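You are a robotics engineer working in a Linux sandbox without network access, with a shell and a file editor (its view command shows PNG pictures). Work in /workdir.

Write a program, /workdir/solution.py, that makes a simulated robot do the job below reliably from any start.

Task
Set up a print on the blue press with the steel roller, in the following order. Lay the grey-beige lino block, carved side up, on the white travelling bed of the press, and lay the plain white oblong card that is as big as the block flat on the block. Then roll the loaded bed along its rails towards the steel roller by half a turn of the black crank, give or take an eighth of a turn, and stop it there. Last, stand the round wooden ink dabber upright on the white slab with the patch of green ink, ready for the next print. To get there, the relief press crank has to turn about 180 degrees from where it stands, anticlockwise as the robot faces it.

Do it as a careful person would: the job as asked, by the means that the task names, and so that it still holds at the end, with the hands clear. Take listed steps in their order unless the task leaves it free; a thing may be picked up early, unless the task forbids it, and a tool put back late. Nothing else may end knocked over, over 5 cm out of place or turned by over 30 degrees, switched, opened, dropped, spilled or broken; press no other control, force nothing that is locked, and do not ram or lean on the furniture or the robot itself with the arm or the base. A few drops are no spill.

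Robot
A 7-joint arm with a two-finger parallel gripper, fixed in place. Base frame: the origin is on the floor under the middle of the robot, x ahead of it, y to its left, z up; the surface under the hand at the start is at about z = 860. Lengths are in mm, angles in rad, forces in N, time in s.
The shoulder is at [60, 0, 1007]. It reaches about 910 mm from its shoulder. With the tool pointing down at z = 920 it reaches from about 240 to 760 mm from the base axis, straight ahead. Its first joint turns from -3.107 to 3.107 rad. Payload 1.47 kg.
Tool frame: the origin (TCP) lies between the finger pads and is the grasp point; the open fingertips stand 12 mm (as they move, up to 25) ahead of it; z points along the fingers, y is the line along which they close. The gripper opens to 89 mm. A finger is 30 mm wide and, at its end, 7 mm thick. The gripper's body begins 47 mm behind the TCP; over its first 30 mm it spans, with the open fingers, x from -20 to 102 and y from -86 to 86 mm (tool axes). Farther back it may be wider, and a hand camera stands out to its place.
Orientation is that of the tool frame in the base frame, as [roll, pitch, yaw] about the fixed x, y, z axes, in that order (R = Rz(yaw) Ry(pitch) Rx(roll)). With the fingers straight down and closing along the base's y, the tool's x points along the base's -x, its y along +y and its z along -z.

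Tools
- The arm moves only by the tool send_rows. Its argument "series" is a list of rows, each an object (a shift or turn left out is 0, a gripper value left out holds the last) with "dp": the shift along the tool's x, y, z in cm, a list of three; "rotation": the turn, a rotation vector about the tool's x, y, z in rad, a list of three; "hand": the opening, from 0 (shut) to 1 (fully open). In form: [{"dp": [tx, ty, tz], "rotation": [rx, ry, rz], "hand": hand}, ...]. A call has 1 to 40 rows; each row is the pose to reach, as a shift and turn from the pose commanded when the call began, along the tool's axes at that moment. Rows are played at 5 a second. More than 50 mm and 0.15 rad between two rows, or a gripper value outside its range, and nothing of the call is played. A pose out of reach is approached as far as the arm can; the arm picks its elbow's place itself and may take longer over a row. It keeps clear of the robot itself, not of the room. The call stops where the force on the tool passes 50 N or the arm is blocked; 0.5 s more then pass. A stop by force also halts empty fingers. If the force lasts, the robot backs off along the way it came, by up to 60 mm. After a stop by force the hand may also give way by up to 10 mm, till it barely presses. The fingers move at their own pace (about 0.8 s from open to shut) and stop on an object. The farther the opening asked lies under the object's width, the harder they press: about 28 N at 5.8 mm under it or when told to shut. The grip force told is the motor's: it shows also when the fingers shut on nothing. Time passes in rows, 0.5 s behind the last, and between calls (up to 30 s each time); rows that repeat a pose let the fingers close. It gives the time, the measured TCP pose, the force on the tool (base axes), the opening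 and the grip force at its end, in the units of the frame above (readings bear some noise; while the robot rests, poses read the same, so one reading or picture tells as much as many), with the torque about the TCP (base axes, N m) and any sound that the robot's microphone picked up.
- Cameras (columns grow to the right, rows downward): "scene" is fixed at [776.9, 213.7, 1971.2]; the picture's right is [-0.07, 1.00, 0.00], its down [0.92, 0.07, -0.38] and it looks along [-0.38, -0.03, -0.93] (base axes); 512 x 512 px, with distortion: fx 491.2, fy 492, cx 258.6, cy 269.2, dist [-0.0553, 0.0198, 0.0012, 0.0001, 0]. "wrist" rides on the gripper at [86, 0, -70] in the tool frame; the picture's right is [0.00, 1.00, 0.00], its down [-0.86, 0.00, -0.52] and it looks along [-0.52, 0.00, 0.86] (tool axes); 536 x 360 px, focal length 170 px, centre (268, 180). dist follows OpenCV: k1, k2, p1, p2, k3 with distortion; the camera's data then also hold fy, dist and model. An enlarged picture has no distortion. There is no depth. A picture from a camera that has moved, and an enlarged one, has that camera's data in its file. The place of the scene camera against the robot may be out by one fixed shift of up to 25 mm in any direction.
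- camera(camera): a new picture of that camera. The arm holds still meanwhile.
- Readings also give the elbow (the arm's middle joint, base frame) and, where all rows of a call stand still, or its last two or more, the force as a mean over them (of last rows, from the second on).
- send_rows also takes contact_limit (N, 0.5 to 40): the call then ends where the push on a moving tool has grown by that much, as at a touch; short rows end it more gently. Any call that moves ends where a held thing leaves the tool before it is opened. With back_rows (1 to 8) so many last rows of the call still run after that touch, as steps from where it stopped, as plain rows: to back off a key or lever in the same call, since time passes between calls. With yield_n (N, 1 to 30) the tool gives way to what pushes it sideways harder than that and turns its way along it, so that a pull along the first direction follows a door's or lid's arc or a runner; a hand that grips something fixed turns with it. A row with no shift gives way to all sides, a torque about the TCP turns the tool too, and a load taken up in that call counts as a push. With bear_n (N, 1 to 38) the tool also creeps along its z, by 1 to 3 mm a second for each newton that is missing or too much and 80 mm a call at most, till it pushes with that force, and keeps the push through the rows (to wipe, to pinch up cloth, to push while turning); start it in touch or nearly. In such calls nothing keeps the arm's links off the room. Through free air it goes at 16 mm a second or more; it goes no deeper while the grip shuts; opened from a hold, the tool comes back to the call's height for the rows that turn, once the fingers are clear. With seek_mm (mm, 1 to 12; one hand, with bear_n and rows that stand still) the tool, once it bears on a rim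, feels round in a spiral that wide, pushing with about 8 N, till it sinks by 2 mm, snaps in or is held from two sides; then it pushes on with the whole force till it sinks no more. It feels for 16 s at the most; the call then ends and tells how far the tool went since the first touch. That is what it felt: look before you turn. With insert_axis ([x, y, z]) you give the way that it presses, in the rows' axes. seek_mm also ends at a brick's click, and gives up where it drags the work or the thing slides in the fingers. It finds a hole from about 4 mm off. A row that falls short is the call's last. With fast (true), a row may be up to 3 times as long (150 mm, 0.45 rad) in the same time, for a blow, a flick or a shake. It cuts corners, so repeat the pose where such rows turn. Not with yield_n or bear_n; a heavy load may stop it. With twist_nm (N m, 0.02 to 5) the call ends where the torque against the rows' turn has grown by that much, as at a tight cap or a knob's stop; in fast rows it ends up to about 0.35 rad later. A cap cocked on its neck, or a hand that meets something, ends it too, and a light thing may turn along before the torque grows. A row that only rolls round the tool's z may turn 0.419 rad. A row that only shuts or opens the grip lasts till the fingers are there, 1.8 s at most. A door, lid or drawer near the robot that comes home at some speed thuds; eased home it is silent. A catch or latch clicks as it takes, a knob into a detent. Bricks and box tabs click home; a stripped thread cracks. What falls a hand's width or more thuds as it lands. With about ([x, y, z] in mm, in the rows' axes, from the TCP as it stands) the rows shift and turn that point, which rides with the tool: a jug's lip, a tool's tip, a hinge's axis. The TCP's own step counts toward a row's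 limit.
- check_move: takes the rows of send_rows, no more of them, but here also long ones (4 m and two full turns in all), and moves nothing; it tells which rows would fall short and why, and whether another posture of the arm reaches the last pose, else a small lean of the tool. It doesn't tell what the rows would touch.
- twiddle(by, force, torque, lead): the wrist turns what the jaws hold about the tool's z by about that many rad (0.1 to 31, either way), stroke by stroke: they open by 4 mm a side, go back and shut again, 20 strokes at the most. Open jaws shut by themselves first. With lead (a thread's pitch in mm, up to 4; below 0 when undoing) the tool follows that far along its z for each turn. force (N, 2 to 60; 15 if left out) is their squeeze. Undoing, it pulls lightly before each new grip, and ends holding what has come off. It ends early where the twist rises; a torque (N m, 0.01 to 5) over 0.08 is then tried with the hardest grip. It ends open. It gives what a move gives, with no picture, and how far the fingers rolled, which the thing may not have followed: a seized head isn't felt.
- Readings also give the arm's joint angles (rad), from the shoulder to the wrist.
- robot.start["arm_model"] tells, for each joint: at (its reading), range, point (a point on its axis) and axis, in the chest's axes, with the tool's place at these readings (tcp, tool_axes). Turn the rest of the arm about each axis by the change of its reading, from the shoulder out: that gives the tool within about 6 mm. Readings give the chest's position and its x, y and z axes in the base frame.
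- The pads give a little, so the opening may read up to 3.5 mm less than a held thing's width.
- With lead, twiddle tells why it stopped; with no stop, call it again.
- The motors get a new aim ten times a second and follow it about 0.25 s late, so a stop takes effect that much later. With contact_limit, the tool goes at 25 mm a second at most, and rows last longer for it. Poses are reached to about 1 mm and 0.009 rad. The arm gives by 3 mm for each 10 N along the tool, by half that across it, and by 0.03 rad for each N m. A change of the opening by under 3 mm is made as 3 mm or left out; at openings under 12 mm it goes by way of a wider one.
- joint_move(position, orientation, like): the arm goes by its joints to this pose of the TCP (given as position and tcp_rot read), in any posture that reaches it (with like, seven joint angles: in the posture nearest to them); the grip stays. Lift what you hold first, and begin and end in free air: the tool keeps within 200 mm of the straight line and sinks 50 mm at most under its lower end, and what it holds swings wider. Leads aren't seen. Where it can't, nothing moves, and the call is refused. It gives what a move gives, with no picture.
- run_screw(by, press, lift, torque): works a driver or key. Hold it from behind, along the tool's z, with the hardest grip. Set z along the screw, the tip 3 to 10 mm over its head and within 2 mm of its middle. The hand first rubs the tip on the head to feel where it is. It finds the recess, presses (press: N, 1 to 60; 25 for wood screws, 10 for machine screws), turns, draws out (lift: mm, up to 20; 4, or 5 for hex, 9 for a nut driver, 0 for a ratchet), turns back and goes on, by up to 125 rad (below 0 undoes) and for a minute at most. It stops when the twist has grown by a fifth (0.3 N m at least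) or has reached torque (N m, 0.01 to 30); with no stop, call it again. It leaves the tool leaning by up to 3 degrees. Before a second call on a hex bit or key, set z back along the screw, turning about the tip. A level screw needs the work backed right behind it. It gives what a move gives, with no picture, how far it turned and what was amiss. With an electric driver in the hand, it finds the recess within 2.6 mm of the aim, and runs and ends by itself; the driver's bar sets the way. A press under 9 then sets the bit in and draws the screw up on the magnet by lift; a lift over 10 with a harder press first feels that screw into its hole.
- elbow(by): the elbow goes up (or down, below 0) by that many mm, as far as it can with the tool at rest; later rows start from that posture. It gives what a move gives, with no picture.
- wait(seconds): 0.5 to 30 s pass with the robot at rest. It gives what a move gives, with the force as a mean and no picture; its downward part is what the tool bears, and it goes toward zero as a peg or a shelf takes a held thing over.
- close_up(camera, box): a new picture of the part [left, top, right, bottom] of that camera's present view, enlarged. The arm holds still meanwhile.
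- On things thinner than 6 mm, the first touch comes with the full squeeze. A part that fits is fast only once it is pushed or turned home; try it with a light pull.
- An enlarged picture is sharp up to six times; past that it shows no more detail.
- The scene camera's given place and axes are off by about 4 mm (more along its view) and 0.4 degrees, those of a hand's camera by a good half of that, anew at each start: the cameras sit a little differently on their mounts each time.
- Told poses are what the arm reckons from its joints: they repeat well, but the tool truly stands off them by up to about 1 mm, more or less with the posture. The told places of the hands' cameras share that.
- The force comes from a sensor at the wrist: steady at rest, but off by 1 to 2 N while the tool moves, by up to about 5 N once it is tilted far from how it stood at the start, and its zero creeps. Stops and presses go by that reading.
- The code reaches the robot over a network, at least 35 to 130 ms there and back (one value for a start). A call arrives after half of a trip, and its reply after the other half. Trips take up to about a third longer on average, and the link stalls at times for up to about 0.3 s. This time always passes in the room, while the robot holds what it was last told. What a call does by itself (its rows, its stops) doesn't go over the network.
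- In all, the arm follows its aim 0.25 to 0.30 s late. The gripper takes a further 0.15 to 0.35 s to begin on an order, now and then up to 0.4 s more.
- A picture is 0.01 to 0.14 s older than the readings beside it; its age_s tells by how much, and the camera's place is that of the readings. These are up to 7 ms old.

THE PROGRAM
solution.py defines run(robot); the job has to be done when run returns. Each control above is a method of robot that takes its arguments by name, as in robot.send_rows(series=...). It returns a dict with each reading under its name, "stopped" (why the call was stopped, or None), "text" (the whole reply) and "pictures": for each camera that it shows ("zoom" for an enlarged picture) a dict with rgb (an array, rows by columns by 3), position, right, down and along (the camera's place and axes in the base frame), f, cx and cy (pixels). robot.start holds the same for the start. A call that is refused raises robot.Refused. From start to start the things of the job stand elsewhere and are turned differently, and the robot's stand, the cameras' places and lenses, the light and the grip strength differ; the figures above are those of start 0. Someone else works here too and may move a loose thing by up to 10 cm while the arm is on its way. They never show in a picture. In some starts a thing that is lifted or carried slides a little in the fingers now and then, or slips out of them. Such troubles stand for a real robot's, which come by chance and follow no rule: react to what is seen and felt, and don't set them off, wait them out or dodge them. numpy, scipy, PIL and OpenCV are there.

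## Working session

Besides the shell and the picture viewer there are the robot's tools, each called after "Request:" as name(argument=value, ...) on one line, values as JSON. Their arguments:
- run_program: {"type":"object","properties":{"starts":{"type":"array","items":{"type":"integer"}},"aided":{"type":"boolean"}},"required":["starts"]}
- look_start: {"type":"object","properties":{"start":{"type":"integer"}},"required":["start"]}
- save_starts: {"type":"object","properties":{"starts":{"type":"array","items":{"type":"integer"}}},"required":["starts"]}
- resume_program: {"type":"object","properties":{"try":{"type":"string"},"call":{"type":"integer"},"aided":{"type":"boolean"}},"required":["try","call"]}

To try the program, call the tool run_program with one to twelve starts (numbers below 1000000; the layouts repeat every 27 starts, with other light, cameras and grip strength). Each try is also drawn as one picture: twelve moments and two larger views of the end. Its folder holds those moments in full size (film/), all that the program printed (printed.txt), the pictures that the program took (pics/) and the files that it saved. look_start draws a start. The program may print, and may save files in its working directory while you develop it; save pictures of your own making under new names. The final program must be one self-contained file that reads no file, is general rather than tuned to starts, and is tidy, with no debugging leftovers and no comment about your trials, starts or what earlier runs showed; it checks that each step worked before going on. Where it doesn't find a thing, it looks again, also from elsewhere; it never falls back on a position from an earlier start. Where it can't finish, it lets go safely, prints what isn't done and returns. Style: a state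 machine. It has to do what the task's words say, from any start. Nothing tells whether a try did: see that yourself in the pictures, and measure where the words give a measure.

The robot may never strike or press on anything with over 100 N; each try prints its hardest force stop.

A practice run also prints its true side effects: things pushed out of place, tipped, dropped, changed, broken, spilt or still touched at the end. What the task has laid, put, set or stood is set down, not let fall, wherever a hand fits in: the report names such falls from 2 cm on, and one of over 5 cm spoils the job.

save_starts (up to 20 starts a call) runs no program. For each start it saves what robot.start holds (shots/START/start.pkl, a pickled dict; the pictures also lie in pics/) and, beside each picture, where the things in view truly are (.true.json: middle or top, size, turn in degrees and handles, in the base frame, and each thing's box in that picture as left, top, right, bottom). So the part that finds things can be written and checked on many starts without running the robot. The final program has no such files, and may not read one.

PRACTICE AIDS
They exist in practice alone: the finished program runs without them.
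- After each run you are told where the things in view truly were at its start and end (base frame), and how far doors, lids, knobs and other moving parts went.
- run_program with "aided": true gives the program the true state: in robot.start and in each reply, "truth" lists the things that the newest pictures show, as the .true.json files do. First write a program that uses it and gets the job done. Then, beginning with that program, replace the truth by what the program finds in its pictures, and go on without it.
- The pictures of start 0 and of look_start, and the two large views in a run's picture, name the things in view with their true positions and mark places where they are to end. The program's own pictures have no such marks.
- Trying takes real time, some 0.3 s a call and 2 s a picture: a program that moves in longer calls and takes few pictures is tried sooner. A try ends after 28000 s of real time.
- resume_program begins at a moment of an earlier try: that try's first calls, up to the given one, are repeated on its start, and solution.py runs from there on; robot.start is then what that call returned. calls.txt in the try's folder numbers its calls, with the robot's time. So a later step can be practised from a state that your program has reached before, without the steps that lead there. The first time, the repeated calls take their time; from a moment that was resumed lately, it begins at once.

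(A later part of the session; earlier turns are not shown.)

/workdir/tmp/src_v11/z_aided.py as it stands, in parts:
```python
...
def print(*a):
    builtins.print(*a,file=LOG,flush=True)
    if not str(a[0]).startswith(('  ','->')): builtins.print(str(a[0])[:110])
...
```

Request:
run_program(starts=[5079,5080,5081,5082,5083,5084,5085,5086,5087,5088,5089,5090])

```text
start 5079: the program ran to its end; ended at 382 s after 218 calls; force stops 0; side effects: none; picture: runs/086_start5079/film.png
truly, at the start (base frame, mm): lino block middle [446.0, -394.0, 863.0], turned 148.0 degrees; relief press bed top top [670.0, -197.0, 946.0], turned -90.0 degrees; printing card middle [380.0, -230.0, 860.0], turned -89.0 degrees; relief press crank middle [662.0, -360.0, 984.0], turned to 0.0 degrees (shut 0.0, open 667.0); ink dabber middle [477.0, -217.0, 907.0], turned -49.0 degrees; ink slab middle [493.0, -684.0, 864.0], turned -88.0 degrees; relief press bed middle [670.0, -197.0, 940.0], slid to 0.0 (shut 0.0, open 326.0)
truly, at the end (base frame, mm): relief press bed top top [670.0, -285.0, 946.0], turned -90.0 degrees; printing card middle [672.0, -279.0, 953.0], turned -90.0 degrees; relief press crank middle [662.0, -360.0, 976.0], turned to 179.7 degrees (shut 0.0, open 667.0); ink dabber middle [490.0, -683.0, 915.0], turned -57.0 degrees; ink slab middle [493.0, -684.0, 864.0], turned -88.0 degrees; cosmos blossom middle [370.0, -830.0, 862.0], turned 0.0 degrees; flower press screw middle [530.0, -890.0, 1033.0], turned to 0.0 degrees (shut 0.0, open 1440.0)
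truly, parts that move: relief press crank turns from 0 (shut) to 667 (open) degrees: 0 at the start, 0 to 179.7 on the way, 179.7 at the end; relief press bed slides from 0 (shut) to 326 (open) mm: 0 at the start, 0 to 87.9 on the way, 87.9 at the end; tenth drying rack leaf turns from 0 (shut) to 40 (open) degrees: -0 at the start, -0 to -0 on the way, -0 at the end; ninth drying rack leaf turns from 0 (shut) to 40 (open) degrees: -0 at the start, -0 to -0 on the way, -0 at the end; eighth drying rack leaf turns from 0 (shut) to 40 (open) degrees: -0 at the start, -0 to -0 on the way, -0 at the end; lino drawer slides from 0 (shut) to 416 (open) mm: 0 at the start, 0 to 0 on the way, 0 at the end; card drawer slides from 0 (shut) to 416 (open) mm: 0 at the start, 0 to 0 on the way, 0 at the end; flower press screw turns from 0 (shut) to 1440 (open) degrees: 0 at the start, 0 to 0 on the way, 0 at the end
Done: the block and the card lie on the bed, the crank is turned and the dabber stands on the ink.

start 5080: the program ran to its end; ended at 289 s after 173 calls; force stops 0; side effects: none; picture: runs/086_start5080/film.png
truly, at the start (base frame, mm): lino block middle [356.0, 360.0, 863.0], turned -93.0 degrees; relief press bed top top [197.0, 620.0, 946.0], turned 0.0 degrees; printing card middle [230.0, 330.0, 860.0], turned 1.0 degrees; relief press crank middle [360.0, 612.0, 984.0], turned to 0.0 degrees (shut 0.0, open 667.0); ink dabber middle [136.0, 464.0, 907.0], turned -116.0 degrees; ink slab middle [584.0, 386.0, 864.0], turned 179.0 degrees
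truly, at the end (base frame, mm): lino block middle [280.0, 622.0, 949.0], turned 180.0 degrees; relief press bed top top [286.0, 620.0, 946.0], turned 0.0 degrees; printing card middle [282.0, 623.0, 953.0], turned -1.0 degrees; relief press crank middle [360.0, 612.0, 976.0], turned to 181.7 degrees (shut 0.0, open 667.0); ink dabber middle [583.0, 388.0, 915.0], turned -119.0 degrees; ink slab middle [584.0, 386.0, 864.0], turned 179.0 degrees; cosmos blossom middle [830.0, 320.0, 862.0], turned 90.0 degrees; flower press screw middle [890.0, 480.0, 1033.0], turned to 0.0 degrees (shut 0.0, open 1440.0)
truly, parts that move: relief press crank turns from 0 (shut) to 667 (open) degrees: 0 at the start, 0 to 181.7 on the way, 181.7 at the end; relief press bed slides from 0 (shut) to 326 (open) mm: 0 at the start, 0 to 88.8 on the way, 88.8 at the end; lino drawer slides from 0 (shut) to 416 (open) mm: 0 at the start, 0 to 0 on the way, 0 at the end; tenth drying rack leaf turns from 0 (shut) to 40 (open) degrees: -0 at the start, -0 to -0 on the way, -0 at the end; ninth drying rack leaf turns from 0 (shut) to 40 (open) degrees: -0 at the start, -0 to -0 on the way, -0 at the end; eighth drying rack leaf turns from 0 (shut) to 40 (open) degrees: -0 at the start, -0 to -0 on the way, -0 at the end; flower press platen slides from 0 (shut) to 33 (open) mm: 0 at the start, 0 to 0 on the way, 0 at the end; card drawer slides from 0 (shut) to 416 (open) mm: 0 at the start, 0 to 0 on the way, 0 at the end
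Done: the block and the card lie on the bed, the crank is turned and the dabber stands on the ink.

start 5081: the program ran to its end; ended at 690 s after 431 calls; force stops 0; side effects: none; picture: runs/086_start5081/film.png
truly, at the start (base frame, mm): lino block middle [514.0, -303.0, 863.0], turned -45.0 degrees; relief press bed top top [720.0, 3.0, 946.0], turned -90.0 degrees; printing card middle [430.0, -30.0, 860.0], turned -89.0 degrees; relief press crank middle [712.0, -160.0, 984.0], turned to 0.0 degrees (shut 0.0, open 667.0); ink dabber middle [574.0, 151.0, 907.0], turned -163.0 degrees; ink slab middle [476.0, -507.0, 864.0], turned -151.0 degrees; relief press bed middle [720.0, 3.0, 940.0], slid to 0.0 (shut 0.0, open 326.0)
truly, at the end (base frame, mm): lino block middle [722.0, -83.0, 949.0], turned -91.0 degrees; relief press bed top top [720.0, -86.0, 946.0], turned -90.0 degrees; printing card middle [722.0, -82.0, 953.0], turned -90.0 degrees; relief press crank middle [712.0, -160.0, 976.0], turned to 181.6 degrees (shut 0.0, open 667.0); ink dabber middle [476.0, -505.0, 915.0], turned 36.0 degrees; ink slab middle [476.0, -507.0, 864.0], turned -151.0 degrees; cosmos blossom middle [420.0, -630.0, 862.0], turned 0.0 degrees; flower press screw middle [580.0, -690.0, 1033.0], turned to 0.0 degrees (shut 0.0, open 1440.0); cosmos blossom middle [420.0, -700.0, 862.0], turned 0.0 degrees; flower press platen middle [580.0, -690.0, 926.0], slid to 0.0 (shut 0.0, open 33.0)
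truly, parts that move: relief press crank turns from 0 (shut) to 667 (open) degrees: 0 at the start, 0 to 181.6 on the way, 181.6 at the end; relief press bed slides from 0 (shut) to 326 (open) mm: 0 at the start, 0 to 88.8 on the way, 88.8 at the end; tenth drying rack leaf turns from 0 (shut) to 40 (open) degrees: -0 at the start, -0 to -0 on the way, -0 at the end; ninth drying rack leaf turns from 0 (shut) to 40 (open) degrees: -0 at the start, -0 to -0 on the way, -0 at the end; flower press screw turns from 0 (shut) to 1440 (open) degrees: 0 at the start, 0 to 0 on the way, 0 at the end; flower press platen slides from 0 (shut) to 33 (open) mm: 0 at the start, 0 to 0 on the way, 0 at the end; lino drawer slides from 0 (shut) to 416 (open) mm: 0 at the start, 0 to 0 on the way, 0 at the end; eighth drying rack leaf turns from 0 (shut) to 40 (open) degrees: -0 at the start, -0 to -0 on the way, -0 at the end
move_dabber: stopped in row 22: the held thing left the tool; the commanded pose is now the measured one
Done: the block and the card lie on the bed, the crank is turned and the dabber stands on the ink.

start 5082: the program ran to its end; ended at 294 s after 173 calls; force stops 0; side effects: none; picture: runs/086_start5082/film.png
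truly, at the start (base frame, mm): lino block middle [467.0, -45.0, 863.0], turned 25.0 degrees; relief press bed top top [578.0, 299.0, 946.0], turned -45.0 degrees; printing card middle [396.0, 71.0, 860.0], turned -44.0 degrees; relief press crank middle [687.0, 178.0, 984.0], turned to 0.0 degrees (shut 0.0, open 667.0); ink dabber middle [392.0, 244.0, 907.0], turned -81.0 degrees; ink slab middle [780.0, -207.0, 864.0], turned 71.0 degrees
truly, at the end (base frame, mm): lino block middle [638.0, 239.0, 949.0], turned -46.0 degrees; relief press bed top top [639.0, 238.0, 946.0], turned -45.0 degrees; printing card middle [639.0, 236.0, 953.0], turned -47.0 degrees; relief press crank middle [687.0, 178.0, 976.0], turned to 177.6 degrees (shut 0.0, open 667.0); ink dabber middle [779.0, -209.0, 915.0], turned -93.0 degrees; ink slab middle [780.0, -207.0, 864.0], turned 71.0 degrees; cosmos blossom middle [813.0, -361.0, 862.0], turned 45.0 degrees; cosmos blossom middle [863.0, -410.0, 862.0], turned 45.0 degrees; flower press platen middle [969.0, -290.0, 926.0], slid to 0.0 (shut 0.0, open 33.0)
truly, parts that move: relief press crank turns from 0 (shut) to 667 (open) degrees: 0 at the start, 0 to 177.6 on the way, 177.6 at the end; relief press bed slides from 0 (shut) to 326 (open) mm: 0 at the start, 0 to 86.8 on the way, 86.8 at the end; tenth drying rack leaf turns from 0 (shut) to 40 (open) degrees: -0 at the start, -0 to -0 on the way, -0 at the end; ninth drying rack leaf turns from 0 (shut) to 40 (open) degrees: -0 at the start, -0 to -0 on the way, -0 at the end; eighth drying rack leaf turns from 0 (shut) to 40 (open) degrees: -0 at the start, -0 to -0 on the way, -0 at the end; lino drawer slides from 0 (shut) to 416 (open) mm: 0 at the start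, 0 to 0 on the way, 0 at the end; seventh drying rack leaf turns from 0 (shut) to 40 (open) degrees: -0 at the start, -0 to -0 on the way, -0 at the end; card drawer slides from 0 (shut) to 416 (open) mm: 0 at the start, 0 to 0 on the way, 0 at the end
Done: the block and the card lie on the bed, the crank is turned and the dabber stands on the ink.

start 5083: the program ran to its end; ended at 698 s after 431 calls; force stops 0; side effects: none; picture: runs/086_start5083/film.png
truly, at the start (base frame, mm): lino block middle [457.0, -66.0, 863.0], turned -49.0 degrees; relief press bed top top [578.0, 299.0, 946.0], turned -45.0 degrees; printing card middle [396.0, 71.0, 860.0], turned -44.0 degrees; relief press crank middle [687.0, 178.0, 984.0], turned to 0.0 degrees (shut 0.0, open 667.0); ink dabber middle [373.0, 269.0, 907.0], turned -50.0 degrees; ink slab middle [759.0, -140.0, 864.0], turned -130.0 degrees
truly, at the end (base frame, mm): lino block middle [635.0, 244.0, 949.0], turned -45.0 degrees; relief press bed top top [638.0, 239.0, 946.0], turned -45.0 degrees; printing card middle [634.0, 246.0, 953.0], turned -45.0 degrees; relief press crank middle [687.0, 178.0, 976.0], turned to 174.4 degrees (shut 0.0, open 667.0); ink dabber middle [759.0, -141.0, 915.0], turned -47.0 degrees; ink slab middle [759.0, -140.0, 864.0], turned -130.0 degrees; cosmos blossom middle [813.0, -361.0, 862.0], turned 45.0 degrees; flower press screw middle [969.0, -290.0, 1033.0], turned to 0.0 degrees (shut 0.0, open 1440.0)
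truly, parts that move: relief press crank turns from 0 (shut) to 667 (open) degrees: 0 at the start, 0 to 174.4 on the way, 174.4 at the end; relief press bed slides from 0 (shut) to 326 (open) mm: 0 at the start, 0 to 85.2 on the way, 85.2 at the end; tenth drying rack leaf turns from 0 (shut) to 40 (open) degrees: -0 at the start, -0 to -0 on the way, -0 at the end; ninth drying rack leaf turns from 0 (shut) to 40 (open) degrees: -0 at the start, -0 to -0 on the way, -0 at the end; eighth drying rack leaf turns from 0 (shut) to 40 (open) degrees: -0 at the start, -0 to -0 on the way, -0 at the end; lino drawer slides from 0 (shut) to 416 (open) mm: 0 at the start, 0 to 0 on the way, 0 at the end; card drawer slides from 0 (shut) to 416 (open) mm: 0 at the start, 0 to 0 on the way, 0 at the end; seventh drying rack leaf turns from 0 (shut) to 40 (open) degrees: -0 at the start, -0 to -0 on the way, -0 at the end
lay_sheet: stopped in row 21: the held thing left the tool; the commanded pose is now the measured one
move_dabber: stopped in row 9: the held thing left the tool; the commanded pose is now the measured one
Done: the block and the card lie on the bed, the crank is turned and the dabber stands on the ink.

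start 5084: the program ran to its end; ended at 301 s after 173 calls; force stops 0; side effects: none; picture: runs/086_start5084/film.png
truly, at the start (base frame, mm): lino block middle [652.0, 54.0, 863.0], turned -16.0 degrees; relief press bed top top [684.0, 405.0, 946.0], turned -45.0 degrees; printing card middle [502.0, 177.0, 860.0], turned -44.0 degrees; relief press crank middle [793.0, 284.0, 984.0], turned to 0.0 degrees (shut 0.0, open 667.0); ink dabber middle [374.0, 241.0, 907.0], turned -81.0 degrees; ink slab middle [850.0, -75.0, 864.0], turned 82.0 degrees
truly, at the end (base frame, mm): lino block middle [743.0, 353.0, 949.0], turned -46.0 degrees; relief press bed top top [743.0, 345.0, 946.0], turned -45.0 degrees; printing card middle [742.0, 351.0, 953.0], turned -47.0 degrees; relief press crank middle [793.0, 284.0, 976.0], turned to 172.5 degrees (shut 0.0, open 667.0); ink dabber middle [849.0, -75.0, 915.0], turned -82.0 degrees; ink slab middle [850.0, -75.0, 864.0], turned 82.0 degrees; cosmos blossom middle [919.0, -255.0, 862.0], turned 45.0 degrees
truly, parts that move: relief press crank turns from 0 (shut) to 667 (open) degrees: 0 at the start, 0 to 172.6 on the way, 172.5 at the end; relief press bed slides from 0 (shut) to 326 (open) mm: 0 at the start, 0 to 84.4 on the way, 84.3 at the end; lino drawer slides from 0 (shut) to 416 (open) mm: 0 at the start, 0 to 0 on the way, 0 at the end; tenth drying rack leaf turns from 0 (shut) to 40 (open) degrees: -0 at the start, -0 to -0 on the way, -0 at the end; ninth drying rack leaf turns from 0 (shut) to 40 (open) degrees: -0 at the start, -0 to -0 on the way, -0 at the end; card drawer slides from 0 (shut) to 416 (open) mm: 0 at the start, 0 to 0 on the way, 0 at the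 end; eighth drying rack leaf turns from 0 (shut) to 40 (open) degrees: -0 at the start, -0 to -0 on the way, -0 at the end; seventh drying rack leaf turns from 0 (shut) to 40 (open) degrees: -0 at the start, -0 to -0 on the way, -0 at the end
Done: the block and the card lie on the bed, the crank is turned and the dabber stands on the ink.

start 5085: the program ran to its end; ended at 361 s after 218 calls; force stops 0; side effects: none; picture: runs/086_start5085/film.png
truly, at the start (base frame, mm): lino block middle [624.0, 0.0, 863.0], turned 5.0 degrees; relief press bed top top [613.0, 405.0, 946.0], turned -45.0 degrees; printing card middle [431.0, 177.0, 860.0], turned -44.0 degrees; relief press crank middle [722.0, 284.0, 984.0], turned to 0.0 degrees (shut 0.0, open 667.0); ink dabber middle [380.0, 344.0, 907.0], turned -47.0 degrees; ink slab middle [724.0, -143.0, 864.0], turned -157.0 degrees; relief press bed middle [613.0, 405.0, 940.0], slid to 0.0 (shut 0.0, open 326.0); tenth drying rack leaf middle [328.0, 724.0, 1065.0], turned to -0.0 degrees (shut 0.0, open 40.0); poster painting middle [311.0, 707.0, 984.0], its own corners [[147.0, 712.0, 984.0], [349.0, 547.0, 983.0], [475.0, 702.0, 984.0], [274.0, 867.0, 983.0]], 100% lying open
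truly, at the end (base frame, mm): lino block middle [674.0, 350.0, 949.0], turned -46.0 degrees; relief press bed top top [674.0, 344.0, 946.0], turned -45.0 degrees; printing card middle [673.0, 350.0, 953.0], turned -46.0 degrees; relief press crank middle [722.0, 284.0, 976.0], turned to 176.6 degrees (shut 0.0, open 667.0); ink dabber middle [723.0, -143.0, 915.0], turned -55.0 degrees; ink slab middle [724.0, -143.0, 864.0], turned -157.0 degrees; cosmos blossom middle [848.0, -255.0, 862.0], turned 45.0 degrees; flower press screw middle [1004.0, -184.0, 1033.0], turned to 0.0 degrees (shut 0.0, open 1440.0); cosmos blossom middle [898.0, -304.0, 862.0], turned 45.0 degrees
truly, parts that move: relief press crank turns from 0 (shut) to 667 (open) degrees: 0 at the start, 0 to 176.6 on the way, 176.6 at the end; relief press bed slides from 0 (shut) to 326 (open) mm: 0 at the start, 0 to 86.3 on the way, 86.3 at the end; tenth drying rack leaf turns from 0 (shut) to 40 (open) degrees: -0 at the start, -0 to -0 on the way, -0 at the end; ninth drying rack leaf turns from 0 (shut) to 40 (open) degrees: -0 at the start, -0 to -0 on the way, -0 at the end; eighth drying rack leaf turns from 0 (shut) to 40 (open) degrees: -0 at the start, -0 to -0 on the way, -0 at the end; flower press screw turns from 0 (shut) to 1440 (open) degrees: 0 at the start, 0 to 0 on the way, 0 at the end; flower press platen slides from 0 (shut) to 33 (open) mm: 0 at the start, 0 to 0 on the way, 0 at the end; lino drawer slides from 0 (shut) to 416 (open) mm: 0 at the start, 0 to 0 on the way, 0 at the end
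Done: the block and the card lie on the bed, the crank is turned and the dabber stands on the ink.

start 5086: the program ran to its end; ended at 310 s after 188 calls; force stops 0; side effects: none; picture: runs/086_start5086/film.png
truly, at the start (base frame, mm): lino block middle [516.0, 144.0, 863.0], turned 41.0 degrees; relief press bed top top [578.0, 440.0, 946.0], turned -45.0 degrees; printing card middle [396.0, 212.0, 860.0], turned -44.0 degrees; relief press crank middle [687.0, 319.0, 984.0], turned to 0.0 degrees (shut 0.0, open 667.0); ink dabber middle [261.0, 340.0, 907.0], turned -156.0 degrees; ink slab middle [721.0, -1.0, 864.0], turned -176.0 degrees
truly, at the end (base frame, mm): lino block middle [635.0, 384.0, 949.0], turned -46.0 degrees; relief press bed top top [638.0, 380.0, 946.0], turned -45.0 degrees; printing card middle [635.0, 382.0, 953.0], turned -48.0 degrees; relief press crank middle [687.0, 319.0, 976.0], turned to 175.2 degrees (shut 0.0, open 667.0); ink dabber middle [721.0, -1.0, 915.0], turned -152.0 degrees; ink slab middle [721.0, -1.0, 864.0], turned -176.0 degrees; cosmos blossom middle [813.0, -219.0, 862.0], turned 45.0 degrees; flower press screw middle [969.0, -149.0, 1033.0], turned to 0.0 degrees (shut 0.0, open 1440.0); cosmos blossom middle [863.0, -269.0, 862.0], turned 45.0 degrees; flower press platen middle [969.0, -149.0, 926.0], slid to 0.0 (shut 0.0, open 33.0)
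truly, parts that move: relief press crank turns from 0 (shut) to 667 (open) degrees: 0 at the start, 0 to 175.2 on the way, 175.2 at the end; relief press bed slides from 0 (shut) to 326 (open) mm: 0 at the start, 0 to 85.6 on the way, 85.6 at the end; lino drawer slides from 0 (shut) to 416 (open) mm: 0 at the start, 0 to 0 on the way, 0 at the end; tenth drying rack leaf turns from 0 (shut) to 40 (open) degrees: -0 at the start, -0 to -0 on the way, -0 at the end; ninth drying rack leaf turns from 0 (shut) to 40 (open) degrees: -0 at the start, -0 to -0 on the way, -0 at the end; flower press platen slides from 0 (shut) to 33 (open) mm: 0 at the start, 0 to 0 on the way, 0 at the end; flower press screw turns from 0 (shut) to 1440 (open) degrees: 0 at the start, 0 to 0 on the way, 0 at the end; eighth drying rack leaf turns from 0 (shut) to 40 (open) degrees: -0 at the start, -0 to -0 on the way, -0 at the end
Done: the block and the card lie on the bed, the crank is turned and the dabber stands on the ink.

start 5087: the program ran to its end; ended at 363 s after 207 calls; force stops 0; side effects: none; picture: runs/086_start5087/film.png
truly, at the start (base frame, mm): lino block middle [638.0, 35.0, 863.0], turned 160.0 degrees; relief press bed top top [684.0, 334.0, 946.0], turned -45.0 degrees; printing card middle [502.0, 106.0, 860.0], turned -44.0 degrees; relief press crank middle [793.0, 213.0, 984.0], turned to 0.0 degrees (shut 0.0, open 667.0); ink dabber middle [540.0, 194.0, 907.0], turned 34.0 degrees; ink slab middle [730.0, -175.0, 864.0], turned 140.0 degrees
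truly, at the end (base frame, mm): lino block middle [741.0, 280.0, 949.0], turned 135.0 degrees; relief press bed top top [745.0, 273.0, 946.0], turned -45.0 degrees; printing card middle [742.0, 279.0, 953.0], turned -46.0 degrees; relief press crank middle [793.0, 213.0, 976.0], turned to 177.0 degrees (shut 0.0, open 667.0); ink dabber middle [730.0, -172.0, 915.0], turned 25.0 degrees; ink slab middle [730.0, -175.0, 864.0], turned 140.0 degrees
truly, parts that move: relief press crank turns from 0 (shut) to 667 (open) degrees: 0 at the start, 0 to 177 on the way, 177 at the end; relief press bed slides from 0 (shut) to 326 (open) mm: 0 at the start, 0 to 86.5 on the way, 86.5 at the end; tenth drying rack leaf turns from 0 (shut) to 40 (open) degrees: -0 at the start, -0 to -0 on the way, -0 at the end; ninth drying rack leaf turns from 0 (shut) to 40 (open) degrees: -0 at the start, -0 to -0 on the way, -0 at the end; eighth drying rack leaf turns from 0 (shut) to 40 (open) degrees: -0 at the start, -0 to -0 on the way, -0 at the end; seventh drying rack leaf turns from 0 (shut) to 40 (open) degrees: -0 at the start, -0 to -0 on the way, -0 at the end; lino drawer slides from 0 (shut) to 416 (open) mm: 0 at the start, 0 to 0 on the way, 0 at the end; card drawer slides from 0 (shut) to 416 (open) mm: 0 at the start, 0 to 0 on the way, 0 at the end
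Done: the block and the card lie on the bed, the crank is turned and the dabber stands on the ink.

start 5088: the program ran to its end; ended at 353 s after 203 calls; force stops 0; side effects: none; picture: runs/086_start5088/film.png
truly, at the start (base frame, mm): lino block middle [618.0, 52.0, 863.0], turned -9.0 degrees; relief press bed top top [684.0, 405.0, 946.0], turned -45.0 degrees; printing card middle [502.0, 177.0, 860.0], turned -44.0 degrees; relief press crank middle [793.0, 284.0, 984.0], turned to 0.0 degrees (shut 0.0, open 667.0); ink dabber middle [575.0, 225.0, 907.0], turned -84.0 degrees; ink slab middle [738.0, -92.0, 864.0], turned 4.0 degrees
truly, at the end (base frame, mm): lino block middle [742.0, 349.0, 949.0], turned -46.0 degrees; relief press bed top top [745.0, 344.0, 946.0], turned -45.0 degrees; printing card middle [743.0, 348.0, 953.0], turned -47.0 degrees; relief press crank middle [793.0, 284.0, 976.0], turned to 176.7 degrees (shut 0.0, open 667.0); ink dabber middle [738.0, -93.0, 915.0], turned -87.0 degrees; ink slab middle [738.0, -92.0, 864.0], turned 4.0 degrees; cosmos blossom middle [919.0, -255.0, 862.0], turned 45.0 degrees
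truly, parts that move: relief press crank turns from 0 (shut) to 667 (open) degrees: 0 at the start, 0 to 176.7 on the way, 176.7 at the end; relief press bed slides from 0 (shut) to 326 (open) mm: 0 at the start, 0 to 86.3 on the way, 86.3 at the end; lino drawer slides from 0 (shut) to 416 (open) mm: 0 at the start, 0 to 0 on the way, 0 at the end; tenth drying rack leaf turns from 0 (shut) to 40 (open) degrees: -0 at the start, -0 to -0 on the way, -0 at the end; ninth drying rack leaf turns from 0 (shut) to 40 (open) degrees: -0 at the start, -0 to -0 on the way, -0 at the end; eighth drying rack leaf turns from 0 (shut) to 40 (open) degrees: -0 at the start, -0 to -0 on the way, -0 at the end; seventh drying rack leaf turns from 0 (shut) to 40 (open) degrees: -0 at the start, -0 to -0 on the way, -0 at the end; card drawer slides from 0 (shut) to 416 (open) mm: 0 at the start, 0 to 0 on the way, 0 at the end
Done: the block and the card lie on the bed, the crank is turned and the dabber stands on the ink.

start 5089: the program ran to its end; ended at 512 s after 298 calls; force stops 0; side effects: none; picture: runs/086_start5089/film.png
truly, at the start (base frame, mm): lino block middle [491.0, 171.0, 863.0], turned -107.0 degrees; relief press bed top top [507.0, 440.0, 946.0], turned -45.0 degrees; printing card middle [325.0, 212.0, 860.0], turned -44.0 degrees; relief press crank middle [616.0, 319.0, 984.0], turned to 0.0 degrees (shut 0.0, open 667.0); ink dabber middle [203.0, 340.0, 907.0], turned 149.0 degrees; ink slab middle [523.0, -48.0, 864.0], turned 139.0 degrees
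truly, at the end (base frame, mm): lino block middle [568.0, 382.0, 949.0], turned -47.0 degrees; relief press bed top top [570.0, 378.0, 946.0], turned -45.0 degrees; printing card middle [567.0, 383.0, 953.0], turned -47.0 degrees; relief press crank middle [616.0, 319.0, 976.0], turned to 181.5 degrees (shut 0.0, open 667.0); ink dabber middle [509.0, -38.0, 915.0], turned 144.0 degrees; ink slab middle [523.0, -48.0, 864.0], turned 139.0 degrees; cosmos blossom middle [742.0, -219.0, 862.0], turned 45.0 degrees; flower press screw middle [898.0, -149.0, 1033.0], turned to 0.0 degrees (shut 0.0, open 1440.0); cosmos blossom middle [792.0, -269.0, 862.0], turned 45.0 degrees; flower press platen middle [898.0, -149.0, 926.0], slid to 0.0 (shut 0.0, open 33.0)
truly, parts that move: relief press crank turns from 0 (shut) to 667 (open) degrees: 0 at the start, 0 to 181.5 on the way, 181.5 at the end; relief press bed slides from 0 (shut) to 326 (open) mm: 0 at the start, 0 to 88.7 on the way, 88.7 at the end; lino drawer slides from 0 (shut) to 416 (open) mm: 0 at the start, 0 to 0 on the way, 0 at the end; tenth drying rack leaf turns from 0 (shut) to 40 (open) degrees: -0 at the start, -0 to -0 on the way, -0 at the end; ninth drying rack leaf turns from 0 (shut) to 40 (open) degrees: -0 at the start, -0 to -0 on the way, -0 at the end; eighth drying rack leaf turns from 0 (shut) to 40 (open) degrees: -0 at the start, -0 to -0 on the way, -0 at the end; card drawer slides from 0 (shut) to 416 (open) mm: 0 at the start, 0 to 0 on the way, 0 at the end; seventh drying rack leaf turns from 0 (shut) to 40 (open) degrees: -0 at the start, -0 to -0 on the way, -0 at the end
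lay_sheet: stopped in row 20: the held thing left the tool; the commanded pose is now the measured one
Done: the block and the card lie on the bed, the crank is turned and the dabber stands on the ink.

start 5090: the program ran to its end; ended at 382 s after 231 calls; force stops 0; side effects: none; picture: runs/086_start5090/film.png
truly, at the start (base frame, mm): lino block middle [458.0, 276.0, 863.0], turned 16.0 degrees; relief press bed top top [507.0, 582.0, 946.0], turned -45.0 degrees; printing card middle [325.0, 353.0, 860.0], turned -44.0 degrees; relief press crank middle [616.0, 461.0, 984.0], turned to 0.0 degrees (shut 0.0, open 667.0); ink dabber middle [217.0, 407.0, 907.0], turned -104.0 degrees; ink slab middle [551.0, 77.0, 864.0], turned 46.0 degrees
truly, at the end (base frame, mm): lino block middle [566.0, 522.0, 949.0], turned -45.0 degrees; relief press bed top top [569.0, 519.0, 946.0], turned -45.0 degrees; printing card middle [567.0, 520.0, 953.0], turned -47.0 degrees; relief press crank middle [616.0, 461.0, 976.0], turned to 180.5 degrees (shut 0.0, open 667.0); ink dabber middle [550.0, 77.0, 915.0], turned -126.0 degrees; ink slab middle [551.0, 77.0, 864.0], turned 46.0 degrees; flower press screw middle [898.0, -7.0, 1033.0], turned to 0.0 degrees (shut 0.0, open 1440.0); cosmos blossom middle [742.0, -78.0, 862.0], turned 45.0 degrees; cosmos blossom middle [792.0, -127.0, 862.0], turned 45.0 degrees; flower press platen middle [898.0, -7.0, 926.0], slid to 0.0 (shut 0.0, open 33.0)
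truly, parts that move: relief press crank turns from 0 (shut) to 667 (open) degrees: 0 at the start, 0 to 180.5 on the way, 180.5 at the end; relief press bed slides from 0 (shut) to 326 (open) mm: 0 at the start, 0 to 88.2 on the way, 88.2 at the end; lino drawer slides from 0 (shut) to 416 (open) mm: 0 at the start, 0 to 0 on the way, 0 at the end; tenth drying rack leaf turns from 0 (shut) to 40 (open) degrees: -0 at the start, -0 to -0 on the way, -0 at the end; ninth drying rack leaf turns from 0 (shut) to 40 (open) degrees: -0 at the start, -0 to -0 on the way, -0 at the end; flower press platen slides from 0 (shut) to 33 (open) mm: 0 at the start, 0 to 0 on the way, 0 at the end; flower press screw turns from 0 (shut) to 1440 (open) degrees: 0 at the start, 0 to 0 on the way, 0 at the end; eighth drying rack leaf turns from 0 (shut) to 40 (open) degrees: -0 at the start, -0 to -0 on the way, -0 at the end
Done: the block and the card lie on the bed, the crank is turned and the dabber stands on the ink.
```

```bash
cd /workdir && python - <<'P'
from PIL import Image
ims=[Image.open(f'runs/086_start{s}/film.png').convert('RGB') for s in (5079,5081,5083,5089)]
W=Image.new('RGB',(4*200*2+20,600*2+10),'white')
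for k,im in enumerate(ims):
    for r in range(3):
        for c in range(4):
            t=im.crop((c*320+60,r*200,c*320+260,r*200+200)); t.paste(im.crop((c*320,r*200,c*320+40,r*200+16)),(0,0))
            W.paste(t,((k%2)*820+c*200,(k//2)*610+r*200))
W.save('tmp/four_films.png')
P
for s in 5081 5083 5089; do python - <<P
import re
L=[l.split() for l in open('runs/086_start$s/calls.txt') if l[0].isdigit()]
print($s,'close_ups at',[l[1] for l in L if l[3]=='close_up'])
P
done; cmp solution.py tmp/sol_final_v11.py && cmp solution.py runs/086_start5090/solution.py && echo same
```

```text
5081 close_ups at ['116.4', '245.6', '272.9']
5083 close_ups at ['127.3', '422.3', '449.4', '476.3', '503.0']
5089 close_ups at ['142.7', '398.0']
same
```

View /workdir/tmp/four_films.png

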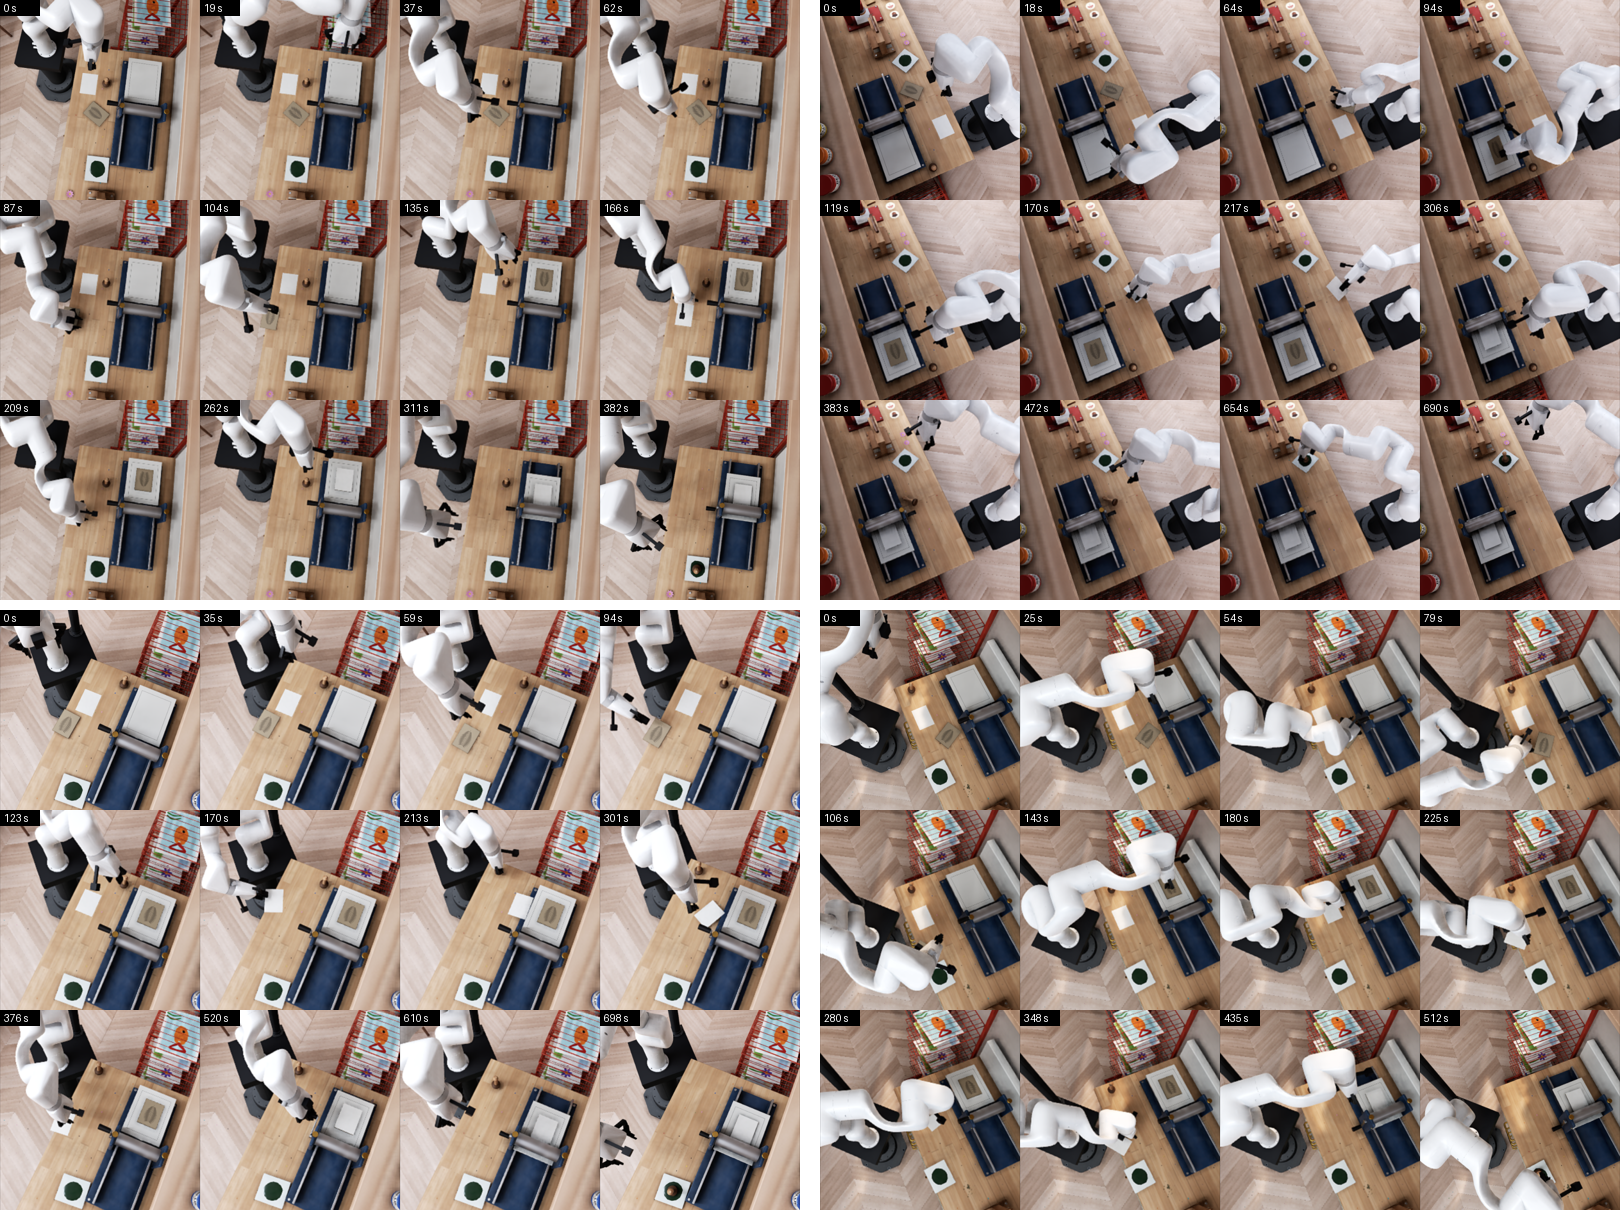

